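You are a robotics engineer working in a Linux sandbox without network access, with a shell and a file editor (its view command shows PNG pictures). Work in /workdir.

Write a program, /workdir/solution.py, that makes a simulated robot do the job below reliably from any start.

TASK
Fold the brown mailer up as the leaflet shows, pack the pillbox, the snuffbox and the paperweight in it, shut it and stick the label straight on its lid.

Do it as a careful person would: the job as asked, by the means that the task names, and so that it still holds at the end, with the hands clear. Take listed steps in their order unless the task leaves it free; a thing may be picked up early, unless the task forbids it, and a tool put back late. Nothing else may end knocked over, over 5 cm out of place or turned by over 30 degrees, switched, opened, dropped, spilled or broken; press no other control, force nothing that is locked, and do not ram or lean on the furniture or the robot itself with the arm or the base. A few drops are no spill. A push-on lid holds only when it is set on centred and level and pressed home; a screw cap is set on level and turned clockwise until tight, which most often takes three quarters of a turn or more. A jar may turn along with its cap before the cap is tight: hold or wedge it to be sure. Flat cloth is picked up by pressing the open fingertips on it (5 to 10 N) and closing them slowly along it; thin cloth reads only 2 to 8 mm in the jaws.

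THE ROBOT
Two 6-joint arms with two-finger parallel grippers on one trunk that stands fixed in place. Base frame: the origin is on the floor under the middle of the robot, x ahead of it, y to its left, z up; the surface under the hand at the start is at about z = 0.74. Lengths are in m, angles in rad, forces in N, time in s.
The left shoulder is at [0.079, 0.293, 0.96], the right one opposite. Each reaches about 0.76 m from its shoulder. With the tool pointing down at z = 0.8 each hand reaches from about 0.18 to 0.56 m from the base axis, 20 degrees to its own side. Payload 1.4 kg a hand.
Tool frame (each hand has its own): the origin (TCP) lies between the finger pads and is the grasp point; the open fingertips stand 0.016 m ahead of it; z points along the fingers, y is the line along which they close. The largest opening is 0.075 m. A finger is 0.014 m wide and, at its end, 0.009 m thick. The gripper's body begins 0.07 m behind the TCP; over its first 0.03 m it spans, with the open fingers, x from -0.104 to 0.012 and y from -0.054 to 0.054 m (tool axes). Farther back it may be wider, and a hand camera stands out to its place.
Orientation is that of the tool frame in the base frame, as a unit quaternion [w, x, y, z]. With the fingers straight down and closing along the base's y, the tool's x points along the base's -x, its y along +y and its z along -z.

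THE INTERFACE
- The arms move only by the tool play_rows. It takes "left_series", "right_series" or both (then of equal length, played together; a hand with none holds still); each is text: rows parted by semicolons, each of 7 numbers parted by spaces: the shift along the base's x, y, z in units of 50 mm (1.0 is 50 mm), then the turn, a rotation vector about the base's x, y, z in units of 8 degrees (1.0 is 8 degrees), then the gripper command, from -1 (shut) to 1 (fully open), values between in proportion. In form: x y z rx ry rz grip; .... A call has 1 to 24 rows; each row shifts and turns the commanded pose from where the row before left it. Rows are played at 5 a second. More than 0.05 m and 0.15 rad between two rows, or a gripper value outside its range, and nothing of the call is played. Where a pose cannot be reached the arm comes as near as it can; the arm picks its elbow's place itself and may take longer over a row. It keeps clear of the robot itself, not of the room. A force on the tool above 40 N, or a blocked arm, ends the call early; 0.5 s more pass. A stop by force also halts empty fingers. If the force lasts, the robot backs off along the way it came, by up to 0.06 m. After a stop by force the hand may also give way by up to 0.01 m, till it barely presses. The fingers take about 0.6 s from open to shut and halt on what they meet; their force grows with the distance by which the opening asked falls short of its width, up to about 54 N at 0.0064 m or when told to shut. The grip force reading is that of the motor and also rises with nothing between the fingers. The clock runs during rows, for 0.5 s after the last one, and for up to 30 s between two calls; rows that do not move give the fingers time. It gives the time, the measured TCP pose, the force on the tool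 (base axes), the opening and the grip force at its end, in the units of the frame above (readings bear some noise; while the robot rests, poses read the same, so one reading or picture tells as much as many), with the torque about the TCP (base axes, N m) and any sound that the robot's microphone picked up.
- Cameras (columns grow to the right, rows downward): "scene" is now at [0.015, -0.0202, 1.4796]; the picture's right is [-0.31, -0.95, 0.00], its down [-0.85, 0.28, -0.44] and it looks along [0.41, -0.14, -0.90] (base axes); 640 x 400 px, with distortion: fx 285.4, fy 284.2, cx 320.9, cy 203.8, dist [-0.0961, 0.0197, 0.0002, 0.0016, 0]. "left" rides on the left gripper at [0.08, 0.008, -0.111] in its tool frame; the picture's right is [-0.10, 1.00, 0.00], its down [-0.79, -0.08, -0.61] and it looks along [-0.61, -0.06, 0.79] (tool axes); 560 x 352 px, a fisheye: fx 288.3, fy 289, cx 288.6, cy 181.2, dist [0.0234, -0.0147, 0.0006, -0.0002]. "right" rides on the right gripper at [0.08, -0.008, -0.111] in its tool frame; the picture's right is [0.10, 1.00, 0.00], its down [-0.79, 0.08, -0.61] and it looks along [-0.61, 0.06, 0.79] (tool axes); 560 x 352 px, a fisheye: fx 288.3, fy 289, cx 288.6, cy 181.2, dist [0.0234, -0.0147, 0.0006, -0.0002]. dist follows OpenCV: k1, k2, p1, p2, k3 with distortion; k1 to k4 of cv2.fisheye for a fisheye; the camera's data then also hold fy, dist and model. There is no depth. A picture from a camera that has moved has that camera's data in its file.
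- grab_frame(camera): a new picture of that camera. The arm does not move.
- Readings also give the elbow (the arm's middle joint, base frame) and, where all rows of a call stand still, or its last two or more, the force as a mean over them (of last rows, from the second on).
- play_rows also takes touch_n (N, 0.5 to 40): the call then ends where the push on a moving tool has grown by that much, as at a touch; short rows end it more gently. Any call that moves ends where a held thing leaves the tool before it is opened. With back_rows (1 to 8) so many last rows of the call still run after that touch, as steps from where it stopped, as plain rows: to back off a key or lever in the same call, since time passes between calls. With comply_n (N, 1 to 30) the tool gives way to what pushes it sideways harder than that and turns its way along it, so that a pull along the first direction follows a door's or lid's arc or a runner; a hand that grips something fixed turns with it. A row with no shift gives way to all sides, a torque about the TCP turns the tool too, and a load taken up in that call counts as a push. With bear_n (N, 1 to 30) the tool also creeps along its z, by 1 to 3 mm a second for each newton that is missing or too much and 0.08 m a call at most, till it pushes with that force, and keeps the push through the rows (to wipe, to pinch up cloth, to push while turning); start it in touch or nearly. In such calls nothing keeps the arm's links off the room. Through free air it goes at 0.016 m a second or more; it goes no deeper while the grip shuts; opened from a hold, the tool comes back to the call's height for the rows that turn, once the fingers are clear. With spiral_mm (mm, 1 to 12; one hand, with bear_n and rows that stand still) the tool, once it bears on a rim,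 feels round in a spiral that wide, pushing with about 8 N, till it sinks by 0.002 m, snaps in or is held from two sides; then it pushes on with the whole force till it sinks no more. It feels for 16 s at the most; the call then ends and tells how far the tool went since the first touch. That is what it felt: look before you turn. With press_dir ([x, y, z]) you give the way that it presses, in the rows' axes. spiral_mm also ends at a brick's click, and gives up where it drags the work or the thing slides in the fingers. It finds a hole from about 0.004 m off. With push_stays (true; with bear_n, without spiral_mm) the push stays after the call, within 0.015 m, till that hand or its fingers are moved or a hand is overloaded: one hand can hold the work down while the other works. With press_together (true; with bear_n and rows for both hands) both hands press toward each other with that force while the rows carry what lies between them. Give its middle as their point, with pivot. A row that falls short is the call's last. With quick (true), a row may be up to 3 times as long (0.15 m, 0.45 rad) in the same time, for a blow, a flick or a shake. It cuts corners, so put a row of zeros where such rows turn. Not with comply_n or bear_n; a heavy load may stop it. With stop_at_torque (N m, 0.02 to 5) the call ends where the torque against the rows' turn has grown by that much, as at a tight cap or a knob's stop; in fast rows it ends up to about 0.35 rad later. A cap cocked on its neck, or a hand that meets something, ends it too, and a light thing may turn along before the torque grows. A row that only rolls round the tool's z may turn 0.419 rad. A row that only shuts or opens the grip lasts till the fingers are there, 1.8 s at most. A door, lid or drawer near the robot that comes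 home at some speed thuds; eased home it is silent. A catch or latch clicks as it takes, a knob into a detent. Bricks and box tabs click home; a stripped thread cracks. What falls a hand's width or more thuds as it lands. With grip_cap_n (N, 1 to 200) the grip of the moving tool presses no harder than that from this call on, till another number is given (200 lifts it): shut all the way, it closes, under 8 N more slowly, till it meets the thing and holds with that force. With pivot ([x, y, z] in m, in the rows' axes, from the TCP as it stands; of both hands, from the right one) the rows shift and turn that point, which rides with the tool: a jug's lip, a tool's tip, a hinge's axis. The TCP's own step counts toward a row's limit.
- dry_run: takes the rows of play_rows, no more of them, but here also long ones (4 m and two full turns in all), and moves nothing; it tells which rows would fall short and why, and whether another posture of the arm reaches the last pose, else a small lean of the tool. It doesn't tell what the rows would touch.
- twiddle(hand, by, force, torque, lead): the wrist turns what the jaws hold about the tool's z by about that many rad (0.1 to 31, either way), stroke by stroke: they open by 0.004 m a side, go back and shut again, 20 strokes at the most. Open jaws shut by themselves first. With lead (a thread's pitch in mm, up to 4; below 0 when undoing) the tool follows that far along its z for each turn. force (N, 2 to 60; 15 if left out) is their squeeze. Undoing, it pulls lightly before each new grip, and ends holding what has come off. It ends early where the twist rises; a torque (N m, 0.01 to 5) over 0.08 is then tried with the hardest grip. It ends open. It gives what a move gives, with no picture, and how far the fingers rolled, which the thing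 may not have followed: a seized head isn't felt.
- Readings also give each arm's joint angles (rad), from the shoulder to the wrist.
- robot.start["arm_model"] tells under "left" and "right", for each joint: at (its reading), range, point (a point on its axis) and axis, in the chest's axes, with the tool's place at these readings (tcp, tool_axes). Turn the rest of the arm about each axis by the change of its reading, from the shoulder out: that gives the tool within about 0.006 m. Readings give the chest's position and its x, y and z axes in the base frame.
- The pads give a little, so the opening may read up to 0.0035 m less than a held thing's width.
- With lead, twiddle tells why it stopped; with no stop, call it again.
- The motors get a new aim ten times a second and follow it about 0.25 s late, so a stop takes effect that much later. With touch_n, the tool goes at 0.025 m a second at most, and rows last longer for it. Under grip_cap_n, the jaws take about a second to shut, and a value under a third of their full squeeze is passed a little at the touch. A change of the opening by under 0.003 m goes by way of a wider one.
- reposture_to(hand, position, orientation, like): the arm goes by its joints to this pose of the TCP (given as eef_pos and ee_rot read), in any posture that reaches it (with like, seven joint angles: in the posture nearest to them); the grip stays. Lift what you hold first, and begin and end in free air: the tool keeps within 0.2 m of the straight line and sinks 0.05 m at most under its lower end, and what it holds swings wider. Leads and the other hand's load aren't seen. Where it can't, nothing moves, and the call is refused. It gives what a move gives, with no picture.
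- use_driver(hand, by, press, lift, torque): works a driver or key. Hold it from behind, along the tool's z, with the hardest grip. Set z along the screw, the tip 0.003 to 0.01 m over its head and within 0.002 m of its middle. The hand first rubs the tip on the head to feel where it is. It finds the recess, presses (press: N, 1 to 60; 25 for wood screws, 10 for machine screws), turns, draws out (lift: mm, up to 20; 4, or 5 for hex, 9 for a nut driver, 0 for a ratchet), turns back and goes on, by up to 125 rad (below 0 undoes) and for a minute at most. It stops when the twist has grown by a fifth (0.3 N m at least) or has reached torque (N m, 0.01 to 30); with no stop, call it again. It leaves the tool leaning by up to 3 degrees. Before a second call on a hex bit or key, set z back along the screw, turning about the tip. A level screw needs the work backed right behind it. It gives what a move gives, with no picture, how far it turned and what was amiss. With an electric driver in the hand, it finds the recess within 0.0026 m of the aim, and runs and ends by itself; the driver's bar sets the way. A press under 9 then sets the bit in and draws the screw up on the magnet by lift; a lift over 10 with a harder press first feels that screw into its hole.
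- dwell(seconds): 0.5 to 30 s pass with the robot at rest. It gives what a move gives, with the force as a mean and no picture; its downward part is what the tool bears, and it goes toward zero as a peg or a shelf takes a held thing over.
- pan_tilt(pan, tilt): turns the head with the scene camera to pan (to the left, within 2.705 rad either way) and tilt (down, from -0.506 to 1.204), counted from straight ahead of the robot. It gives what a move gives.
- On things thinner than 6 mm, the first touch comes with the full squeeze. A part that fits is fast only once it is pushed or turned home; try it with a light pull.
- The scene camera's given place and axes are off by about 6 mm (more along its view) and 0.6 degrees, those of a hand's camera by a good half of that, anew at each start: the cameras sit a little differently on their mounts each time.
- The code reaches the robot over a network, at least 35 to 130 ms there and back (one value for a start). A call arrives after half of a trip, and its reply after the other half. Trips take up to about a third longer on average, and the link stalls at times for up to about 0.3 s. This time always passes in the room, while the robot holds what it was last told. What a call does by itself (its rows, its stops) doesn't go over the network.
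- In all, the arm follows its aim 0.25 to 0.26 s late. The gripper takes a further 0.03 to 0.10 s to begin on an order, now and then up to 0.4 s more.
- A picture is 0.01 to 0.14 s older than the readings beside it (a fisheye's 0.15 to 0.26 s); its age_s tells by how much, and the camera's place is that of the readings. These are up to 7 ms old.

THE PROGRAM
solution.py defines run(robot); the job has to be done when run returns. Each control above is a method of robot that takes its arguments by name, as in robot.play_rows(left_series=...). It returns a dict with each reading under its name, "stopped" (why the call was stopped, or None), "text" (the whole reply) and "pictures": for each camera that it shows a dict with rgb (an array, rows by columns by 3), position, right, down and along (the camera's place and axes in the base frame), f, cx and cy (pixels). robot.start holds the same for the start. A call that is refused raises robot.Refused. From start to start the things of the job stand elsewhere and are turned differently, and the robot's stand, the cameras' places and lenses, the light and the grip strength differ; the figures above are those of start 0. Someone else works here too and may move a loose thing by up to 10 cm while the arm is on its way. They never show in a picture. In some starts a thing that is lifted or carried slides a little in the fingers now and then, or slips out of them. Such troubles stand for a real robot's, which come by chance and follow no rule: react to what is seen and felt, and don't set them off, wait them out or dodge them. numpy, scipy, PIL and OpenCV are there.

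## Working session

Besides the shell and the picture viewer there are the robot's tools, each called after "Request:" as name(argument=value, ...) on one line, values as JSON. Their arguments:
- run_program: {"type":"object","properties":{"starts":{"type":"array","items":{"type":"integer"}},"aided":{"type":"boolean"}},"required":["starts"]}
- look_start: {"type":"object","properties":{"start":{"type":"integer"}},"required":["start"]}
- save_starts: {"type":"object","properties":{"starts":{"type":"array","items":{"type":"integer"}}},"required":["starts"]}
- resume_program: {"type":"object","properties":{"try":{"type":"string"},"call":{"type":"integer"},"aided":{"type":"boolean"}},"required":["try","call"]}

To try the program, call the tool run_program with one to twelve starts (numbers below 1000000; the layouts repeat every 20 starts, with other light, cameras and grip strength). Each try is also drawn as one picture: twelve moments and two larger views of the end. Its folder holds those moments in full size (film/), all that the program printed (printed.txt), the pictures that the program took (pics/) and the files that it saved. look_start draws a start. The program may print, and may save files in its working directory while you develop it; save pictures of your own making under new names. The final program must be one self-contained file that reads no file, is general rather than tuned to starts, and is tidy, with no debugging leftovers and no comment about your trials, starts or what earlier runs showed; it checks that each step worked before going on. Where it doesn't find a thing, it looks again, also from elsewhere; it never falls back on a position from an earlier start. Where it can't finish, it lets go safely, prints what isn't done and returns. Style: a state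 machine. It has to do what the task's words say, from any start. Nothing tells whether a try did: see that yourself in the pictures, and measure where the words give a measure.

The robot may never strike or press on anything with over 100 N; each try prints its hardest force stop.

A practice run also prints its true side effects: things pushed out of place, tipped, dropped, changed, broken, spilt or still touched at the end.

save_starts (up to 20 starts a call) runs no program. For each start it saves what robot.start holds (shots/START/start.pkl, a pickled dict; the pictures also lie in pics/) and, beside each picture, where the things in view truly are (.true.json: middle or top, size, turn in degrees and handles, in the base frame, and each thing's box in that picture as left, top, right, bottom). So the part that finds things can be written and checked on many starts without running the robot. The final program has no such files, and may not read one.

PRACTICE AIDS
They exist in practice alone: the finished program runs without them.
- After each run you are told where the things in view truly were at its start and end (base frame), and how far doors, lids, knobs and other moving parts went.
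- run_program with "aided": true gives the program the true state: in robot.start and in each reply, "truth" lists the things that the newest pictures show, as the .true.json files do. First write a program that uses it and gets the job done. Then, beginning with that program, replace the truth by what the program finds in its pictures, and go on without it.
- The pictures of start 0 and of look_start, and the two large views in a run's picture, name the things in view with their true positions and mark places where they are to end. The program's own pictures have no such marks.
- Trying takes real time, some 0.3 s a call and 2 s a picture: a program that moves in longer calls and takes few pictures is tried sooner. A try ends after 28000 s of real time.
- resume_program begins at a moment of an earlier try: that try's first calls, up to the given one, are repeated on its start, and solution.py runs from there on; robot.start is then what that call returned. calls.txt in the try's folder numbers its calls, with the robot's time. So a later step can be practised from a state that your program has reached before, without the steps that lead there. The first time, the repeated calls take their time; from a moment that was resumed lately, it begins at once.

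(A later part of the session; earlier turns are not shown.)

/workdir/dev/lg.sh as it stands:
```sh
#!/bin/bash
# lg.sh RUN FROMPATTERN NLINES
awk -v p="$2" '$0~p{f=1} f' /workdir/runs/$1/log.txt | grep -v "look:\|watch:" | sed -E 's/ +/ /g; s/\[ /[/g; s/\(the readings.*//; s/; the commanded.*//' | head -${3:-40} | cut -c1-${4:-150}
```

```bash
cd /workdir; for s in 122 123 128; do echo "#### $s"; dev/lg.sh 093_start$s "== shut_lid" 45 170; done
```

```text
#### 122
== shut_lid from call 449 t=967 real=1553: F=89 B=90 lid=6 tuck=84 LFe=89 LBe=89 Lw=86 Lo=90 Lt=83 Li=97 RFe=89 RBe=89 Rw=86 Ro=90 Rt=85 Ri=94 | (315.1 -110.1 -30.8)
 484 wedge_tuck:11 r[30 4 169] d[0 1 0] g55 | F=89 B=90 lid=6 tuck=84 Lw=86 Rw=86 | (315.0 -110.1 -30.8)
 485 wedge_tuck:12 r[24 10 126] d[-7 -5 6] g35 | F=89 B=90 lid=14 tuck=131 Lw=86 Rw=86 | (315.0 -110.1 -30.8)
 FELT [8 126 31 40]
 FELT [8 126 31 40]
 FELT [8 126 31 40]
 FELT [8 126 31 40]
 486 lower_lid:15 r[-2 15 105] d[10 -10 12] g35 | F=89 B=91 lid=34 tuck=131 Lw=86 Rw=86 | (314.0 -110.7 -31.0)
 FELT [35 127 38 36]
 GLANCE (314.7 -110.1 -31.2) -> (312.9 -110.0 -31.1) true (314.0 -110.7 -31.0)
 FELT [34 129 39 37]
 489 lower_lid:15 r[-18 16 83] d[2 -10 11] g35 | F=89 B=91 lid=54 tuck=131 Lw=88 Rw=88 | (313.0 -111.0 -31.1)
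 FELT [55 127 36 38]
 GLANCE (314.7 -110.1 -31.2) -> (311.7 -109.8 -31.4) true (313.0 -111.0 -31.1)
 FELT [54 129 37 39]
 [call 492] None ["right hand out of reach, approached as far as the arm can: row 2 (row 2: the arm would meet the robot's body; short by 0.008 m and 0.122 rad)"]
 493 lower_lid:15 STOP r[-19 16 79] d[-1 0 -1] g35 | F=89 B=91 lid=58 tuck=131 Lw=88 Rw=88 | (313.0 -111.0 -31.1)
 FELT [58 130 37 40]
 GLANCE (314.7 -110.1 -31.2) -> (311.6 -110.0 -31.5) true (313.0 -111.0 -31.1)
 FELT [58 130 37 40]
 [call 496] None ["right hand out of reach, approached as far as the arm can: row 1 (row 1: the arm would meet the robot's body; short by 0.014 m and 0.07 rad)"]
 497 lower_lid:15 STOP r[-19 15 78] d[-1 0 -1] g35 | F=89 B=91 lid=59 tuck=132 Lw=88 Rw=88 | (313.2 -110.7 -31.1)
 FELT [59 131 37 41]
 GLANCE (314.7 -110.1 -31.2) -> (311.7 -109.9 -31.4) true (313.2 -110.7 -31.1)
 FELT [59 131 37 41]
 [call 500] None ["right hand out of reach, approached as far as the arm can: row 1 (row 1: the arm would meet the robot's body; short by 0.015 m and 0.052 rad)"]
 501 lower_lid:15 STOP r[-19 15 78] d[0 0 -1] g35 | F=89 B=91 lid=59 tuck=132 Lw=88 Rw=88 | (313.2 -110.7 -31.1)
 FELT [58 131 37 42]
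 GLANCE (314.7 -110.1 -31.2) -> (311.8 -109.9 -31.5) true (313.2 -110.7 -31.1)
 FELT [58 131 37 41]
 [call 504] None ["right hand out of reach, approached as far as the arm can: row 1 (row 1: the arm would meet the robot's body; short by 0.015 m and 0.052 rad)"]
 505 lower_lid:15 STOP r[-18 15 78] d[0 0 0] g35 | F=89 B=91 lid=59 tuck=132 Lw=88 Rw=88 | (313.3 -110.8 -31.2)
 FELT [58 132 37 42]
 GLANCE (314.7 -110.1 -31.2) -> (311.9 -109.8 -31.5) true (313.3 -110.8 -31.2)
 FELT [58 132 37 42]
 508 close_lid:10 r[-18 15 79] d[-1 1 -2] g61 | F=89 B=91 lid=45 tuck=85 Lw=88 Rw=88 | (313.8 -110.9 -30.9)
 509 close_lid:14 r[-19 15 138] d[0 0 -1] g62 | F=89 B=91 lid=28 tuck=79 Lw=87 Rw=86 | (312.0 -110.1 -31.7)
 510 fly:3 l[-100 133 220] d[-1 2 0] g75 r[24 159 218] d[0 0 2] g75 | F=89 B=91 lid=27 tuck=68 Lw=87 Rw=86 | (312.0 -110.2 -31.8)
 SEEN q336 3.5s F=89 B=91 lid=27 tuck=66 (311.7 -110.2 -32.2) err(-0 0 -0.4) 
== shut_lid from call 483 t=997 real=1618: F=89 B=91 lid=27 tuck=68 LFe=89 LBe=89 Lw=87 Lo=90 Lt=83 Li=96 RFe=89 RBe=89 Rw=86 Ro=90 Rt=85 Ri=94 | (312.0 -110.2 -31.8)
LET GO n
 rows = rig.swing(side.hand, side.pose(point + height * EZ, att), gap * MM)
 File "solution.py", line 477, in swing
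 rows += self.turn_joints(hand, stop, gap, rows[-1])
 ~~~~~~~~~~~~~~~~^^^^^^^^^^^^^^^^^^^^^^^^^^^
#### 123
== shut_lid from call 463 t=951 real=1524: F=88 B=91 lid=20 tuck=84 LFe=89 LBe=89 Lw=84 Lo=90 Lt=80 Li=99 RFe=89 RBe=89 Rw=85 Ro=90 Rt=83 Ri=97 | (304.0 -92.9 -29.4)
 493 wedge_tuck:11 r[4 6 152] d[0 -1 2] g55 | F=88 B=91 lid=20 tuck=84 Lw=84 Rw=85 | (304.1 -92.9 -29.5)
 494 wedge_tuck:12 r[12 15 119] d[-8 -10 6] g35 | F=88 B=91 lid=26 tuck=123 Lw=84 Rw=85 | (308.2 -98.2 -26.4)
 FELT [19 128 32 40]
 FELT [19 128 32 40]
 FELT [19 128 32 40]
 FELT [19 128 32 40]
 495 lower_lid:15 r[-18 17 83] d[5 -12 11] g35 | F=88 B=91 lid=59 tuck=120 Lw=88 Rw=88 | (308.3 -98.2 -26.4)
 FELT [56 126 36 36]
 GLANCE (303.0 -95.1 -29.1) -> (306.6 -99.7 -26.0) true (308.2 -98.2 -26.4)
 FELT [59 117 31 32]
 [call 498] None ["right hand out of reach, approached as far as the arm can: row 1 (row 1: the arm would meet the robot's body; short by 0.007 m and 0.105 rad)"]
 499 lower_lid:15 STOP r[-17 16 84] d[-1 1 -1] g35 | F=88 B=91 lid=59 tuck=120 Lw=88 Rw=88 | (308.5 -98.0 -26.4)
 FELT [58 119 31 33]
 GLANCE (303.0 -95.1 -29.1) -> (306.7 -99.6 -26.0) true (308.5 -98.0 -26.4)
 FELT [58 119 31 33]
 [call 502] None ["right hand out of reach, approached as far as the arm can: row 1 (row 1: the arm would meet the robot's body; short by 0.011 m and 0.07 rad)"]
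 503 lower_lid:15 STOP r[-18 16 81] d[0 0 0] g35 | F=88 B=91 lid=61 tuck=120 Lw=88 Rw=88 | (308.5 -98.0 -26.4)
 FELT [60 119 31 33]
 GLANCE (303.0 -95.1 -29.1) -> (306.7 -99.7 -26.1) true (308.5 -98.0 -26.4)
 FELT [60 119 31 33]
 [call 506] None ["right hand out of reach, approached as far as the arm can: row 1 (row 1: the arm would meet the robot's body; short by 0.018 m and 0.07 rad)"]
 507 lower_lid:15 STOP r[-18 15 80] d[-1 0 0] g35 | F=88 B=91 lid=61 tuck=120 Lw=88 Rw=88 | (308.9 -98.0 -26.5)
 FELT [60 119 31 34]
 GLANCE (303.0 -95.1 -29.1) -> (307.0 -99.6 -26.0) true (308.9 -98.0 -26.5)
 FELT [60 119 31 33]
 [call 510] None ["right hand out of reach, approached as far as the arm can: row 1 (row 1: the arm would meet the robot's body; short by 0.019 m and 0.07 rad)"]
 511 lower_lid:15 STOP r[-17 15 81] d[0 0 -1] g35 | F=88 B=91 lid=61 tuck=120 Lw=88 Rw=88 | (309.3 -97.9 -26.6)
 FELT [60 120 31 34]
 GLANCE (303.0 -95.1 -29.1) -> (307.6 -99.1 -26.1) true (309.3 -97.9 -26.6)
 FELT [60 119 31 34]
 514 close_lid:10 r[-17 13 82] d[-1 2 -2] g62 | F=88 B=91 lid=48 tuck=83 Lw=88 Rw=88 | (309.4 -97.9 -26.5)
 515 close_lid:14 r[-17 16 140] d[0 -1 0] g62 | F=88 B=91 lid=30 tuck=79 Lw=85 Rw=85 | (307.2 -97.0 -27.7)
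 516 fly:3 l[-85 144 220] d[-2 1 0] g75 r[29 154 219] d[0 0 1] g74 | F=88 B=91 lid=28 tuck=78 Lw=84 Rw=85 | (307.1 -97.0 -27.7)
 SEEN q312 2.4s F=88 B=91 lid=28 tuck=76 (306.0 -99.4 -27.5) err(-1 -2 0.2) 
== shut_lid from call 492 t=977 real=1582: F=88 B=91 lid=28 tuck=78 LFe=89 LBe=89 Lw=84 Lo=90 Lt=80 Li=99 RFe=89 RBe=89 Rw=85 Ro=90 Rt=83 Ri=97 | (307.1 -97.0 -27.7)
LET GO n
 rows = rig.swing(side.hand, side.pose(point + height * EZ, att), gap * MM)
 File "solution.py", line 477, in swing
 rows += self.turn_joints(hand, stop, gap, rows[-1])
 ~~~~~~~~~~~~~~~~^^^^^^^^^^^^^^^^^^^^^^^^^^^
 File "solution.py", line 458, in turn_joints
 raise OutOfReach(f'the {hand} hand cannot reach {goal.p.round(3)}')
<run_path>.OutOfReach: the left hand cannot reach [0.4 -0.1 0.8]

#### 128
== shut_lid from call 438 t=952 real=1491: F=89 B=89 lid=1 tuck=61 LFe=89 LBe=89 Lw=86 Lo=90 Lt=84 Li=96 RFe=89 RBe=90 Rw=86 Ro=90 Rt=83 Ri=96 | (308.7 -136.9 -36.2)
 465 wedge_tuck:11 r[51 5 188] d[-1 0 0] g60 | F=89 B=89 lid=1 tuck=61 Lw=86 Rw=86 | (308.8 -137.0 -36.3)
 466 wedge_tuck:12 r[29 12 127] d[-6 -7 8] g35 | F=89 B=89 lid=9 tuck=128 Lw=86 Rw=86 | (308.8 -137.0 -36.3)
 FELT [4 127 31 40]
 FELT [4 127 31 40]
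 FELT [4 127 31 40]
 FELT [4 127 31 40]
 467 lower_lid:15 r[-1 15 107] d[9 -10 10] g35 | F=89 B=91 lid=32 tuck=130 Lw=86 Rw=86 | (307.2 -137.4 -36.4)
 FELT [33 127 36 36]
 GLANCE (303.2 -136.0 -36.7) -> (300.8 -135.9 -36.9) true (307.2 -137.4 -36.4)
 FELT [32 129 37 38]
 470 lower_lid:15 r[-18 15 86] d[3 -9 8] g35 | F=89 B=91 lid=53 tuck=129 Lw=88 Rw=88 | (306.4 -137.6 -36.5)
 FELT [53 127 35 38]
 GLANCE (303.2 -136.0 -36.7) -> (300.1 -135.5 -37.1) true (306.4 -137.6 -36.5)
 FELT [53 128 35 39]
 [call 473] None ["right hand out of reach, approached as far as the arm can: row 2 (row 2: the arm would meet the robot's body; short by 0.007 m and 0.105 rad)"]
 474 lower_lid:15 STOP r[-20 14 82] d[-1 1 -2] g34 | F=89 B=91 lid=56 tuck=130 Lw=88 Rw=88 | (307.0 -137.3 -36.7)
 FELT [56 129 35 39]
 GLANCE (303.2 -136.0 -36.7) -> (300.4 -135.3 -37.1) true (307.0 -137.3 -36.7)
 FELT [56 129 35 39]
 [call 477] None ["right hand out of reach, approached as far as the arm can: row 1 (row 1: the arm would meet the robot's body; short by 0.016 m and 0.087 rad)"]
 478 lower_lid:15 STOP r[-19 14 81] d[-1 0 -1] g34 | F=89 B=91 lid=57 tuck=130 Lw=88 Rw=88 | (307.2 -137.3 -36.7)
 FELT [56 130 35 40]
 GLANCE (303.2 -136.0 -36.7) -> (300.7 -135.2 -37.1) true (307.2 -137.3 -36.7)
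 FELT [56 129 35 40]
 [call 481] None ["right hand out of reach, approached as far as the arm can: row 1 (row 1: the arm would meet the robot's body; short by 0.015 m and 0.052 rad)"]
 482 lower_lid:15 STOP r[-19 14 82] d[0 0 0] g34 | F=89 B=91 lid=57 tuck=130 Lw=88 Rw=88 | (307.7 -137.0 -36.6)
 FELT [56 130 35 40]
 GLANCE (303.2 -136.0 -36.7) -> (301.1 -135.0 -37.0) true (307.7 -137.0 -36.6)
 FELT [56 129 35 40]
 [call 485] None ["right hand out of reach, approached as far as the arm can: row 1 (row 1: the arm would meet the robot's body; short by 0.013 m and 0.052 rad)"]
 486 lower_lid:15 STOP r[-19 14 82] d[-1 0 0] g34 | F=89 B=91 lid=56 tuck=130 Lw=88 Rw=88 | (308.0 -136.9 -36.8)
 FELT [56 130 35 40]
 GLANCE (303.2 -136.0 -36.7) -> (301.3 -135.0 -37.0) true (308.0 -136.9 -36.8)
 FELT [56 130 35 40]
 489 close_lid:10 r[-19 12 84] d[-1 1 -3] g62 | F=89 B=91 lid=43 tuck=78 Lw=87 Rw=87 | (308.8 -137.3 -36.3)
 490 close_lid:14 r[-20 14 142] d[0 0 -1] g61 | F=89 B=91 lid=29 tuck=74 Lw=86 Rw=86 | (307.3 -137.1 -37.1)
 MOVED brown mailer 32 mm [0.327, -0.162, 0.741] -110.0 0 call 491
 MOVED pillbox 43 mm [0.308, -0.2, 0.754] 80.0 0 call 491
 MOVED snuffbox 29 mm [0.316, -0.138, 0.754] 72.0 0 call 491
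 491 fly:3 l[-104 130 221] d[0 1 -1] g75 r[49 150 221] d[-1 -1 -1] g75 | F=89 B=91 lid=26 tuck=66 Lw=86 Rw=86 | (327.0 -161.6 -20.3)
 SEEN q330 3.6s F=89 B=90 lid=28 tuck=63 (321.4 -160.1 -20.7) err(-6 2 -0.3) 
== shut_lid from call 464 t=982 real=1565: F=89 B=91 lid=26 tuck=66 LFe=89 LBe=89 Lw=86 Lo=90 Lt=84 Li=95 RFe=89 RBe=90 Rw=86 Ro=90 Rt=83 Ri=96 | (327.0 -161.6 -20.3)
LET GO n
 rows = rig.swing(side.hand, side.pose(point + height * EZ, att), gap * MM)
```

```bash
cd /workdir; cat src/j_zeyes.py; cat dev/harness.py
```

```text
# ------------------------------------------------------------------ looking

def watch_pose(box, hand):
    """A pose from which a hand's camera has the whole mailer in view."""
    level = Pose.level(max(box.p[0], 0.345), box.p[1], np.clip(box.yaw, -8, 8))
    return Side(level, hand).pose((-70, 160, 220), (25, -8, 22))


THING_AREA, LABEL_AREA = ((0.44, 0.2), (0.29, 0.42)), ((0.38, -0.38), (0.22, 0.24))


class Eyes:
    """Finds the things of the job in the cameras' pictures."""

    def __init__(self, rig):
        self.rig, self.views = rig, []

    def find_blank(self, attempt):
        """The flat blank's pose by the scene camera, which is set right by it."""
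        rig = self.rig
        rig.robot.pan_tilt(pan=(0, -0.25, 0.25, 0)[attempt % 4 - 1], tilt=1.12)
        view = rig.look('scene')
        blank, fit = search_blank(view, Pose.level(0.32, 0, 0), 0.27, np.arange(-48, 49, 4))
        for reaches in ((12, 8, 5, 3), (4, 3, 3)):
            camera, _ = camera_from_blank(view, blank, view.pose, reaches, (0.02, 0.03))
            if camera is None:
                return None
            seen = view.pose * camera.inverse() * blank
            blank = Pose.level(*view.on_level(view.project(seen.p)[None], TABLE_Z)[0, :2], seen.yaw)
        camera, _ = camera_from_blank(view, blank, view.pose, (4, 3, 3), (0.006, 0.01))
        if camera is None:
            return None
        rig.scene_error = rig.scene_error * view.pose.inverse() * camera
        return blank

    def watch(self, box):
        """Pictures of the mailer from both hands and the head."""
        rig = self.rig
        rig.fly({hand: watch_pose(box, hand) for hand in HANDS}, OPENING)
        return [rig.look('scene'), rig.look('left', steady=True), rig.look('right')]

    def survey(self, mailer, expected, fixed):
        """The mailer as it is now. If it isn't seen where it should be, it is sought all over the table."""
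        for attempt in range(3):
            self.views = self.watch(mailer.pose)
            seen, support = fit_mailer(self.views, mailer, expected, fixed)
            if support < 0.8 * WELL_SEEN:
                park(self.rig)
                guess = mailer.folded(expected) if attempt else mailer
                pose, _ = search_mailer(self.rig.look('scene'), guess, 0.22, mailer.pose.yaw + np.arange(-90, 91, 6))
                mailer = Mailer(pose, mailer.angles)
            elif attempt or np.linalg.norm(seen.pose.p - mailer.pose.p) < 0.07:
                return seen.folded({'lid': 180 - seen['back'] - lid_gape(self.views[1:], seen.pose)}) if is_shut(seen, NEARLY_SHUT) else seen
            else:
                mailer, self.rig.card = seen, Shape(seen).points()
        raise Failure('lost sight of the mailer')

    def glance(self, mailer, expected, fixed):
        """The mailer's pose by the head and the left hand, while the right hand is at work on it."""
        fit = Fit([self.rig.look('scene'), self.rig.look('left')], mailer.folded(expected | fixed))
        fit.refine((12, 8, 5, 3), [0.3 if name in fixed else 8 if name in expected else 2 for name in NAMES])
        return fit.mailer.pose if fit.support().sum() > WELL_SEEN / 2 else mailer.pose

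    def tour(self, hand, area, z):
        """Views of an area, each with the part to search: from the head with the hands parked, then also from a hand over it."""
        rig, (middle, reach) = self.rig, area
        park(rig)
        yield rig.look('scene'), middle, reach
        for share in ((0, 0), (-0.3, 0.45), (0.3, 0.3), (0, -0.45)):
            target = middle + np.multiply(share, reach) * (1, SIDE[hand])
            pose = looking_at(hand, np.r_[target, z], 0, 12, 180, 0.34)
            if rig.arms[hand].room(pose) > 0:
                rig.play({hand: rig.swing(hand, pose, OPENING)})
                yield rig.look('scene'), middle, reach
                yield rig.look(hand, steady=True), target, 0.18

    def find_things(self):
        """Where each of the things to pack stands."""
        spots = {}
        for view, around, reach in self.tour('left', THING_AREA, TABLE_Z):
            for name in THINGS.keys() - spots.keys():
                spot, score = find_thing(view, name, around, reach)
                if score > 0.7:
                    spots[name] = spot
            if len(spots) == len(THINGS):
                return {name: spots[name] for name in THINGS}
        raise Failure('could not find the ' + ' and the '.join(THINGS.keys() - spots.keys()))

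    def look_closely(self, name, spot, grasp):
        """A thing's pose from just before the grasp, or None if it isn't there."""
        rig = self.rig
        rig.fly({'left': grasp_pose(spot.p, grasp) * Pose((0, 0, -0.07))}, OPENING)
        view = rig.look('left', steady=True)
        for reach, least in ((0.045, 0.5), (0.12, 0.65)):
            found, score = find_thing(view, name, spot.p[:2], reach)
            if score > least:
                return found
        return None

    def find_label(self):
        """The label's pose on its feeder."""
        for view, around, reach in self.tour('right', LABEL_AREA, LABEL_Z):
            label, score = find_label(view, around, reach)
            if score > 0.7:
                return label
        raise Failure('could not find the label')

    def look_at_label(self, label):
        """The label's pose from close by, or None if it isn't there."""
        rig = self.rig
        rig.play({'right': rig.swing('right', looking_at('right', label.p, label.yaw, 0, 0, 0.19), OPENING)})
        label, score = find_label(rig.look('right', steady=True), label.p[:2], 0.07)
        return label if score > 0.7 else None

    def label_slip(self, hold):
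        """How the label lies in the right hand, against how it should, or None if it isn't there."""
        rig = self.rig
        meant = label_in_hand(rig.tip('right'), hold)
        fits = [fit_label(view, fit_label(view, meant)[0]) for view in (rig.look('scene'), rig.look('left'))]
        label, score = fits[0] if fits[0][1] > 0.4 else max(fits, key=lambda fit: fit[1])
        return None if score < 0.2 else meant.inverse() * label if score > 0.4 else Pose()

    def label_on_lid(self, box):
        """The label's pose against its place on the lid by the latest survey, or None if it isn't there."""
        place = label_place(box)
        label, score = max((find_label(view, place.p[:2], 0.07, place.p[2]) for view in self.views), key=lambda found: min(found[1], 0.8))
        return place.inverse() * label if score > 0.6 else None


# ---- DEV HARNESS
import pickle, os, time, traceback, inspect, sys, types
np.set_printoptions(linewidth=200, suppress=True, precision=1)
TRUE_NAME={'front':'front wall','back':'back wall','lid':'lid','tuck':'tuck flap'}
CENTRE={'front':(-78.9,0),'back':(78.9,0),'lid':(156.2,0),'tuck':(230.2,0)}
for _h in HANDS:
    for _a,_b,_c in (('front ear','front ear',(-77.7,117.3)),('back ear','back ear',(77.7,117.3)),('wing','lid wing',(157,106.8)),('outer','outer wall',(0,126)),('top','wall top',(0,156.8)),('inner','inner wall',(0,187))):
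        TRUE_NAME[_h+' '+_a]=_h+' '+_b; CENTRE[_h+' '+_a]=(_c[0],_c[1]*SIDE[_h])
CFG=dict(truth=True,stop=None,resume=None,snap=True)
_LOG=[None]
def log(*a):
    if _LOG[0] is None: _LOG[0]=open(CFG.get('log','log.txt'),'w')
    print(*a,file=_LOG[0],flush=True)
SPENT,CALLS=Counter(),Counter()
class Spy:
    def __init__(s, robot, n=0):
        s.r=robot; s.start=robot.start; s.Refused=robot.Refused; s.n=n; s.truth={}; s.now={}; s.clock=0; s.take(robot.start)
    def take(s,r):
        s.clock=r.get('clock',s.clock)
        if r.get('truth'):
            s.now={t['name'].replace('brown mailer ',''):t for t in r['truth']}
            for k in ('brown mailer','label feeder','label','pillbox','snuffbox','paperweight'):
                if k in s.now and k in s.truth and k!='label':
                    d=np.linalg.norm(np.subtract(s.now[k]['centre'],s.truth[k]['centre']))
                    if d>0.02: log('   MOVED',k,'%d mm'%(d*1000),s.now[k]['centre'],s.now[k]['yaw'],s.now[k]['tilt'],'call',s.n)
            s.truth.update(s.now)
    def __getattr__(s, name):
        def call(**k):
            s.n+=1
            t0=time.time(); r=getattr(s.r,name)(**k); SPENT[name]+=time.time()-t0; CALLS[name]+=1
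            if name!='dry_run': s.take(r)
            if name in('play_rows','dwell'):
                ex=[l for l in r['text'].split('\n') if l and not l.startswith(('left_','right_','clock','chest','head','left joints','right joints','stops so far'))]
                if ex or r['stopped']: log('   [call %d]'%s.n,r['stopped'],ex)
            return r
        return call
def _mkpose(p,R): return Pose(p,R)
_m=types.ModuleType('devmod'); _m._mkpose=_mkpose; _mkpose.__module__='devmod'; sys.modules['devmod']=_m
Pose.__reduce__=lambda s:(_mkpose,(s.p,s.R))
def short(n): return ''.join({'right':'R','left':'L','outer':'o','inner':'i','top':'t','front':'F','back':'B','ear':'e','wing':'w'}.get(w,w) for w in n.split())
def fmt_angles(a,hide=()): return ' '.join('%s=%d'%(short(n),round(v)) for n,v in a.items() if abs(v)>=1 and n not in hide)
def true_angles(T): return {n:T[k]['now'] for n,k in TRUE_NAME.items() if k in T}
def true_mailer(T,now=None):
    now=now or T; A=true_angles(T); P=Mailer(Pose(),A).panel_poses()
    pairs=[(P[n].apply(np.r_[CENTRE[n],1.4]*MM),now[k]['centre']) for n,k in TRUE_NAME.items() if k in now and ('wing' not in n and n not in('lid','tuck') and 'ear' not in n or abs(A.get('back',0))<1)]
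    if 'brown mailer' in now: pairs+=[(np.zeros(3),now['brown mailer']['centre'])]*2
    if len(pairs)<3: return None
    a,b=(np.array(x)[:,:2] for x in zip(*pairs)); a0,b0=a-a.mean(0),b-b.mean(0)
    yaw=np.degrees(np.arctan2((a0[:,0]*b0[:,1]-a0[:,1]*b0[:,0]).sum(),(a0*b0).sum()))
    if np.sqrt((a0**2).sum())<0.1 and 'brown mailer' in now: yaw=now['brown mailer']['yaw']+90
    return Mailer(Pose.level(*(b.mean(0)-about(EZ,yaw)[:2,:2]@a.mean(0)),yaw),A)
def fmt_pose(p): return '(%.1f %.1f %.1f)'%(p.p[0]*1000,p.p[1]*1000,p.yaw)
def status(rig,hide=()):
    s=rig.robot; m=true_mailer(s.truth,s.now)
    return fmt_angles(true_angles(s.truth),hide)+(' | '+fmt_pose(m.pose)+(' t%d'%s.now['brown mailer']['tilt'] if s.now.get('brown mailer',{}).get('tilt') else '') if m else '')
def pack_view(v): return dict(rgb=v.rgb,focal=v.focal,centre=v.centre,dist=v.dist,fisheye=v.fisheye,pose=(v.pose.p,v.pose.R),name=v.name)
def unpack_view(d): return View(dict(rgb=d['rgb'],f=d['focal'][0],fy=d['focal'][1],cx=d['centre'][0]+.5,cy=d['centre'][1]+.5,dist=d['dist'],model='fisheye' if d['fisheye'] else ''),Pose(*d['pose']),d['name'])
JOB=[None]
def snap(rig,views,tag,**kw):
    if CFG['snap']:
        pickle.dump(dict(views=[pack_view(v) for v in views],truth=rig.robot.truth,now=rig.robot.now,off=getattr(JOB[0],'off',Pose()),
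        hands={h:(rig.tip(h).p,rig.tip(h).R,rig.opening(h),rig.joints(h)) for h in HANDS},**kw),open('snap_%04d_%s.pkl'%(rig.robot.n,tag),'wb'))
def unsnap(path):
    d=pickle.load(open(path,'rb'))
    if 'views' in d: d['views']=[unpack_view(v) for v in d['views']]
    else: d['views']=[unpack_view(d)]
    return d
def watch_plays(job):
    rig=job.rig; orig=rig.play
    def play(rows,*a,**k):
        ok=orig(rows,*a,**k); f=sys._getframe(1)
        while f.f_code.co_name in('move','grip','stroke','play'): f=f.f_back
        box=job.mailer.pose if job.mailer else Pose()
        log('  %3d %s:%d'%(rig.robot.n,f.f_code.co_name,f.f_lineno-f.f_code.co_firstlineno),'' if ok else 'STOP',
            *['%s%s d%s g%d'%(h[0],Side(box,h).local(rig.tip(h).p).round().astype(int),(Side(box,h).local(rig.aimed(h).p)-Side(box,h).local(rig.tip(h).p)).round().astype(int),rig.opening(h)*1000) for h in rows],'|',status(rig,HIDE[0]))
        return ok
    rig.play=play
HIDE=[()]
_fit_mailer=fit_mailer
def fit_mailer(views,before,expected,fixed):
    t0=time.process_time(); m,q=_fit_mailer(views,before,expected,fixed); job=JOB[0]
    if job:
        s=job.rig.robot; t=true_mailer(s.truth,s.now); bad=''
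        if t:
            e=t.pose.step_to(m.pose); bad='err(%.0f %.0f %.1f) '%(e[0]*1000,e[1]*1000,np.degrees(e[5]))
            bad+=' '.join('%s %d/%d'%(short(n),m[n],t[n]) for n in NAMES[1:] if TRUE_NAME[n] in s.now and abs(m[n]-t[n])>(3.5 if n in('front','back','lid') else 7) and n not in fixed and n.split()[-1] not in('top','inner'))
        log('  SEEN q%d %.1fs'%(q,time.process_time()-t0),fmt_angles({n:v for n,v in m.angles.items() if abs(v)>4 and n not in fixed}),fmt_pose(m.pose),bad)
        snap(job.rig,views,'survey',before=(before.pose,before.angles),expected=expected,fixed=fixed)
    return m,q
class LogEyes(Eyes):
    def err(s,name,P,turn=0):
        t=s.rig.robot.truth.get(name)
        return name+' '+('None' if P is None else fmt_pose(P)+(' err %s %d'%(((P.p[:2]-t['centre'][:2])/MM).round(),wrap(P.yaw-t['yaw']-turn,180)) if t else ''))
    def find_blank(s,attempt):
        b=Eyes.find_blank(s,attempt); t=true_mailer(s.rig.robot.truth,s.rig.robot.now); log('  BLANK',b and fmt_pose(b),t and fmt_pose(t.pose)); return b
    def find_things(s):
        r=Eyes.find_things(s); log('  THINGS',*[s.err(n,P) for n,P in r.items()]); return r
    def look_closely(s,name,spot,grasp):
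        r=Eyes.look_closely(s,name,spot,grasp); log('  CLOSE',s.err(name,r),grasp); return r
    def find_label(s):
        r=Eyes.find_label(s); log('  LABEL',s.err('label',r,90)); return r
    def look_at_label(s,label):
        r=Eyes.look_at_label(s,label); log('  LABEL',s.err('label',r,90)); return r
    def label_slip(s,hold):
        r=Eyes.label_slip(s,hold); log('  SLIP',r and fmt_pose(r),hold); return r
    def survey(s,*a):
        r=Eyes.survey(s,*a)
        if is_shut(r,22): log('  GAPE',round(180-r['lid']-r['back']))
        return r
    def glance(s,mailer,expected,fixed):
        V=[]; lk=s.rig.look; s.rig.look=lambda *a,**k:V.append(lk(*a,**k)) or V[-1]
        r=Eyes.glance(s,mailer,expected,fixed); del s.rig.look; t=true_mailer(s.rig.robot.truth,s.rig.robot.now)
        log('  GLANCE',fmt_pose(mailer.pose),'->',fmt_pose(r),'true',t and fmt_pose(t.pose)); snap(s.rig,V,'glance',before=(mailer.pose,mailer.angles),expected=expected,fixed=fixed); return r
    def label_on_lid(s,box):
        r=Eyes.label_on_lid(s,box); log('  ONLID',r and fmt_pose(r)); return r
_feel=feel_lid
def feel_lid(rig,side):
    r=_feel(rig,side)
    if JOB[0]: log('  FELT',np.round(r).astype(int))
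    return r
_run=run
def run(robot):
    t0=time.time(); job=JOB[0]=Job(Spy(robot)); rig=job.rig; job.eyes=LogEyes(rig); watch_plays(job); state=job.find_blank
    lg=globals()['let_go']
    def let_go_logged(r): log('LET GO',traceback.format_exc()[-420:]); lg(r)
    globals()['let_go']=let_go_logged
    try:
        while state and state.__name__!=CFG['stop']:
            last=rig.robot.n
            if len(job.locked)==2: HIDE[0]=[n for n in PANELS if 'ear' in n or n.split()[-1] in STRIP]
            nxt=job.step(state)
            if rig.robot.n!=last: log('== %s from call %d t=%d real=%d:'%(state.__name__,last,rig.robot.clock,time.time()-t0),status(rig))
            if state.__name__ in CFG: CFG[state.__name__](job)
            state=nxt
        if 'after' in CFG: CFG['after'](job)
    except Failure as e: print('FAILURE',state.__name__,e); log('FAILURE',e)
    except Exception: print(traceback.format_exc()[-400:]); log(traceback.format_exc())
    print('end t=%d cpu=%d'%(rig.robot.clock,time.process_time()),status(rig,HIDE[0]))
    log('spent',{k:(CALLS[k],round(v)) for k,v in SPENT.items()})
    log('repeats',{k:v for k,v in job.attempts.items() if v>1})
```

```bash
cd /workdir; for s in 122 123 128; do echo "#### $s"; dev/lg.sh 093_start$s "== fold_tuck" 42 170 | grep -v FELT.*FELT | uniq; done
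```

```text
#### 122
== fold_tuck from call 436 t=905 real=1427: F=89 B=86 lid=1 tuck=45 LFe=89 LBe=89 Lw=86 Lo=90 Lt=82 Li=97 RFe=89 RBe=89 Rw=86 Ro=90 Rt=84 Ri=95 | (401.0 -3.8 -1.2)
 450 wedge_tuck:11 r[68 5 197] d[-2 0 -2] g62 | F=89 B=86 lid=1 tuck=45 Lw=86 Rw=86 | (401.1 -3.9 -1.2)
 451 wedge_tuck:12 r[40 6 134] d[-14 -1 3] g35 | F=89 B=86 lid=4 tuck=128 Lw=86 Rw=86 | (401.1 -3.9 -1.2)
 FELT [-5 125 24 40]
 452 lower_lid:15 r[-5 10 107] d[10 -5 14] g38 | F=89 B=91 lid=24 tuck=133 Lw=86 Rw=86 | (392.2 -5.0 -2.9)
 FELT [33 123 33 41]
 GLANCE (401.3 -4.4 -1.5) -> (391.6 -5.6 -3.3) true (387.8 -4.9 -3.2)
 FELT [26 132 37 48]
 455 lower_lid:15 r[-31 13 88] d[4 -7 9] g33 | F=89 B=91 lid=40 tuck=141 Lw=87 Rw=87 | (371.9 -7.9 -4.5)
 FELT [54 124 27 37]
 GLANCE (401.3 -4.4 -1.5) -> (401.3 -4.4 -1.5) true (371.9 -7.9 -4.5)
 FELT [58 109 19 32]
 [call 458] stopped in row 3 (right hand): the held thing left the tool
 461 lower_lid:15 r[-31 11 68] d[-1 -6 2] g38 | F=89 B=91 lid=48 tuck=133 Lw=88 Rw=88 | (366.4 -8.1 -6.4)
 FELT [69 113 26 38]
 GLANCE (401.3 -4.4 -1.5) -> (401.3 -4.4 -1.5) true (364.7 -7.1 -6.2)
 FELT [69 113 26 38]
 MOVED brown mailer 21 mm [0.386, -0.004, 0.741] -91.0 0 call 464
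 MOVED pillbox 20 mm [0.389, -0.069, 0.754] 105.0 0 call 464
 MOVED snuffbox 22 mm [0.377, -0.004, 0.754] 85.0 0 call 464
 MOVED paperweight 20 mm [0.398, 0.052, 0.754] -56.0 0 call 464
 [call 464] stopped in row 10 (right hand): the held thing left the tool
 467 seat_lid:5 r[2 4 84] d[-49 1 -27] g36 | F=89 B=90 lid=10 tuck=136 Lw=86 Rw=86 | (378.3 -3.4 -2.0) t1
 [call 468] stopped in row 14 (right hand): the arm was blocked
 470 seat_lid:7 STOP r[0 3 83] d[-3 0 -3] g39 | F=89 B=91 lid=28 tuck=141 Lw=87 Rw=86 | (365.0 -2.2 -0.0)
 472 seat_lid:9 r[-18 6 68] d[-29 -1 -20] g47 | F=89 B=91 lid=31 tuck=112 Lw=87 Rw=86 | (370.5 -2.9 3.2)
 MOVED brown mailer 35 mm [0.336, -0.014, 0.743] -91.0 1 call 473
 MOVED pillbox 40 mm [0.339, -0.079, 0.756] 106.0 1 call 473
 MOVED snuffbox 36 mm [0.328, -0.015, 0.755] 85.0 1 call 473
 MOVED paperweight 33 mm [0.35, 0.042, 0.755] -55.0 1 call 473
 473 close_lid:14 r[-50 11 102] d[3 -6 7] g49 | F=89 B=91 lid=14 tuck=92 Lw=86 Rw=86 | (336.0 -13.5 -0.6) t1
 MOVED brown mailer 98 mm [0.315, -0.11, 0.741] -121.0 0 call 474
 MOVED pillbox 104 mm [0.278, -0.164, 0.754] 72.0 0 call 474
 MOVED snuffbox 93 mm [0.306, -0.106, 0.754] 53.0 0 call 474
 MOVED paperweight 111 mm [0.355, -0.069, 0.754] -86.0 0 call 474
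 474 fly:3 l[-71 160 220] d[1 0 0] g75 r[-70 163 221] d[0 -3 -1] g75 | F=89 B=90 lid=6 tuck=84 Lw=86 Rw=86 | (315.0 -110.1 -30.8)
 SEEN q288 3.0s F=89 B=90 lid=5 tuck=84 (315.7 -109.7 -31.1) err(1 0 -0.3) 
#### 123
== fold_tuck from call 450 t=902 real=1419: F=88 B=85 lid=1 tuck=46 LFe=89 LBe=89 Lw=84 Lo=90 Lt=80 Li=99 RFe=89 RBe=89 Rw=85 Ro=90 Rt=82 Ri=97 | (399.4 -1.6 -0.3)
 464 wedge_tuck:11 r[68 4 193] d[-1 1 2] g62 | F=88 B=85 lid=1 tuck=46 Lw=84 Rw=85 | (399.3 -1.6 -0.3)
 465 wedge_tuck:12 r[42 5 132] d[-14 0 5] g33 | F=88 B=85 lid=4 tuck=131 Lw=84 Rw=85 | (399.3 -1.6 -0.3)
 FELT [-6 129 26 40]
 466 lower_lid:15 r[-3 13 103] d[10 -8 16] g35 | F=88 B=91 lid=14 tuck=139 Lw=84 Rw=85 | (380.1 -5.3 -3.0)
 FELT [35 130 36 40]
 GLANCE (398.6 -3.3 0.1) -> (378.6 -5.8 -2.5) true (380.1 -5.3 -3.0)
 FELT [18 144 45 56]
 MOVED pillbox 20 mm [0.378, -0.081, 0.754] -92.0 0 call 469
 469 lower_lid:15 r[-40 16 83] d[5 -9 14] g35 | F=88 B=91 lid=41 tuck=138 Lw=87 Rw=87 | (361.7 -9.8 -4.9)
 FELT [56 127 32 40]
 GLANCE (398.6 -3.3 0.1) -> (398.6 -3.3 0.1) true (361.7 -9.8 -4.9)
 FELT [63 94 14 31]
 472 lower_lid:15 r[-28 11 66] d[-2 -6 4] g35 | F=88 B=91 lid=47 tuck=139 Lw=88 Rw=88 | (362.9 -8.9 -4.4)
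 FELT [71 119 29 35]
 GLANCE (398.6 -3.3 0.1) -> (398.6 -3.3 0.1) true (362.9 -8.9 -4.4)
 FELT [71 119 29 35]
 MOVED pillbox 25 mm [0.405, -0.076, 0.754] -87.0 0 call 475
 MOVED snuffbox 21 mm [0.372, -0.009, 0.754] 89.0 0 call 475
 [call 475] stopped in row 10 (right hand): the held thing left the tool
 478 seat_lid:5 r[-1 7 84] d[-46 -2 -26] g41 | F=88 B=91 lid=4 tuck=126 Lw=84 Rw=85 | (372.2 -5.8 -2.2) t1
 479 seat_lid:7 r[-22 7 63] d[-15 -2 -15] g46 | F=88 B=91 lid=40 tuck=108 Lw=87 Rw=87 | (371.1 -5.6 -1.8)
 481 seat_lid:9 r[-16 6 70] d[-31 -1 -21] g49 | F=88 B=91 lid=28 tuck=99 Lw=84 Rw=85 | (375.1 -5.9 -0.0)
 MOVED brown mailer 66 mm [0.311, -0.023, 0.749] -89.0 3 call 482
 MOVED pillbox 64 mm [0.341, -0.091, 0.764] -85.0 3 call 482
 MOVED snuffbox 66 mm [0.312, -0.025, 0.762] 91.0 3 call 482
 MOVED paperweight 67 mm [0.34, 0.038, 0.759] -131.0 3 call 482
 482 close_lid:14 r[-56 19 93] d[9 -14 16] g47 | F=88 B=91 lid=9 tuck=107 Lw=84 Rw=85 | (311.6 -22.1 0.9) t3
 MOVED brown mailer 70 mm [0.304, -0.093, 0.741] -119.0 0 call 483
 MOVED pillbox 89 mm [0.29, -0.164, 0.754] -122.0 0 call 483
 MOVED snuffbox 69 mm [0.307, -0.094, 0.754] 57.0 0 call 483
 MOVED paperweight 94 mm [0.36, -0.054, 0.754] -163.0 0 call 483
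 483 fly:3 l[-71 160 220] d[1 0 0] g75 r[-71 161 221] d[1 -1 -1] g74 | F=88 B=91 lid=20 tuck=84 Lw=84 Rw=85 | (304.1 -92.9 -29.5)
 SEEN q269 3.5s F=86 B=91 lid=19 tuck=84 (304.1 -95.0 -28.9) err(-0 -2 0.6) 
 488 fly:3 l[-100 75 220] d[-1 1 0] g75 r[-146 241 219] d[1 -1 1] g74 | F=88 B=91 lid=20 tuck=84 Lw=84 Rw=85 | (304.0 -92.9 -29.4)
 SEEN q300 2.5s F=88 B=92 lid=19 tuck=82 (303.0 -95.1 -29.1) err(-1 -2 0.3) 
== shut_lid from call 463 t=951 real=1524: F=88 B=91 lid=20 tuck=84 LFe=89 LBe=89 Lw=84 Lo=90 Lt=80 Li=99 RFe=89 RBe=89 Rw=85 Ro=90 Rt=83 Ri=97 | (304.0 -92.9 -29.4)
 493 wedge_tuck:11 r[4 6 152] d[0 -1 2] g55 | F=88 B=91 lid=20 tuck=84 Lw=84 Rw=85 | (304.1 -92.9 -29.5)
#### 128
== fold_tuck from call 425 t=903 real=1396: F=89 B=83 lid=4 tuck=45 LFe=89 LBe=89 Lw=86 Lo=90 Lt=83 Li=96 RFe=89 RBe=89 Rw=86 Ro=90 Rt=83 Ri=96 | (395.6 0.4 1.5)
 439 wedge_tuck:11 r[67 5 195] d[1 0 0] g62 | F=89 B=83 lid=4 tuck=45 Lw=86 Rw=86 | (395.6 0.4 1.5)
 440 wedge_tuck:12 r[40 6 133] d[-14 -1 4] g33 | F=89 B=84 lid=9 tuck=126 Lw=86 Rw=86 | (395.7 0.4 1.5)
 FELT [-4 127 25 39]
 MOVED brown mailer 30 mm [0.366, -0.007, 0.741] -89.0 0 call 441
 MOVED pillbox 32 mm [0.374, -0.066, 0.754] 102.0 0 call 441
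 MOVED snuffbox 26 mm [0.356, -0.006, 0.754] 93.0 0 call 441
 MOVED paperweight 26 mm [0.37, 0.055, 0.754] -157.0 0 call 441
 441 lower_lid:15 r[-10 16 99] d[16 -11 22] g35 | F=89 B=91 lid=13 tuck=138 Lw=86 Rw=86 | (366.0 -6.6 0.6)
 FELT [43 125 36 35]
 GLANCE (391.3 1.1 1.1) -> (391.3 1.1 1.1) true (366.0 -6.7 0.6)
 FELT [43 125 36 35]
 [call 444] stopped in row 8 (right hand): the held thing left the tool
 447 lower_lid:15 r[-28 12 68] d[-3 -7 2] g48 | F=89 B=91 lid=46 tuck=105 Lw=88 Rw=88 | (366.2 -5.6 0.4)
 FELT [64 113 30 48]
 GLANCE (391.3 1.1 1.1) -> (391.3 1.1 1.1) true (366.3 -5.6 0.3)
 FELT [64 113 30 48]
 450 seat_lid:5 r[2 7 83] d[-49 -2 -26] g45 | F=89 B=91 lid=17 tuck=117 Lw=86 Rw=86 | (374.0 -0.2 -0.0) t10
 451 seat_lid:7 r[-21 7 62] d[-16 -2 -14] g46 | F=89 B=91 lid=40 tuck=96 Lw=87 Rw=87 | (367.0 -0.4 0.6)
 453 seat_lid:9 r[-16 5 71] d[-32 0 -22] g48 | F=89 B=91 lid=28 tuck=92 Lw=86 Rw=86 | (370.3 -0.4 1.5)
 MOVED brown mailer 49 mm [0.324, -0.017, 0.748] -89.0 4 call 454
 MOVED pillbox 51 mm [0.33, -0.076, 0.763] 102.0 4 call 454
 MOVED snuffbox 50 mm [0.313, -0.016, 0.76] 92.0 4 call 454
 MOVED paperweight 50 mm [0.327, 0.046, 0.76] -157.0 4 call 454
 454 close_lid:14 r[-52 17 95] d[5 -12 14] g47 | F=89 B=91 lid=8 tuck=95 Lw=86 Rw=86 | (322.0 -16.1 1.2) t4
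 MOVED brown mailer 121 mm [0.309, -0.137, 0.741] -126.0 0 call 455
 MOVED pillbox 105 mm [0.28, -0.168, 0.754] 64.0 0 call 455
 MOVED snuffbox 95 mm [0.304, -0.111, 0.754] 56.0 0 call 455
 MOVED paperweight 124 mm [0.345, -0.077, 0.754] 153.0 0 call 455
 455 fly:3 l[-71 159 220] d[1 1 0] g75 r[-71 161 219] d[1 -1 1] g74 | F=89 B=89 lid=1 tuck=61 Lw=86 Rw=86 | (308.8 -136.9 -36.4)
 SEEN q279 1.9s F=88 B=89 tuck=59 (303.5 -136.4 -36.6) err(-5 1 -0.3) 
 460 fly:3 l[-94 33 220] d[1 0 0] g75 r[-144 285 220] d[0 -2 0] g74 | F=89 B=89 lid=1 tuck=61 Lw=86 Rw=86 | (308.7 -136.9 -36.2)
 SEEN q326 2.1s F=89 B=88 tuck=57 (303.2 -136.0 -36.7) err(-5 1 -0.4) 
== shut_lid from call 438 t=952 real=1491: F=89 B=89 lid=1 tuck=61 LFe=89 LBe=89 Lw=86 Lo=90 Lt=84 Li=96 RFe=89 RBe=90 Rw=86 Ro=90 Rt=83 Ri=96 | (308.7 -136.9 -36.2)
 465 wedge_tuck:11 r[51 5 188] d[-1 0 0] g60 | F=89 B=89 lid=1 tuck=61 Lw=86 Rw=86 | (308.8 -137.0 -36.3)
 466 wedge_tuck:12 r[29 12 127] d[-6 -7 8] g35 | F=89 B=89 lid=9 tuck=128 Lw=86 Rw=86 | (308.8 -137.0 -36.3)
 FELT [4 127 31 40]
```

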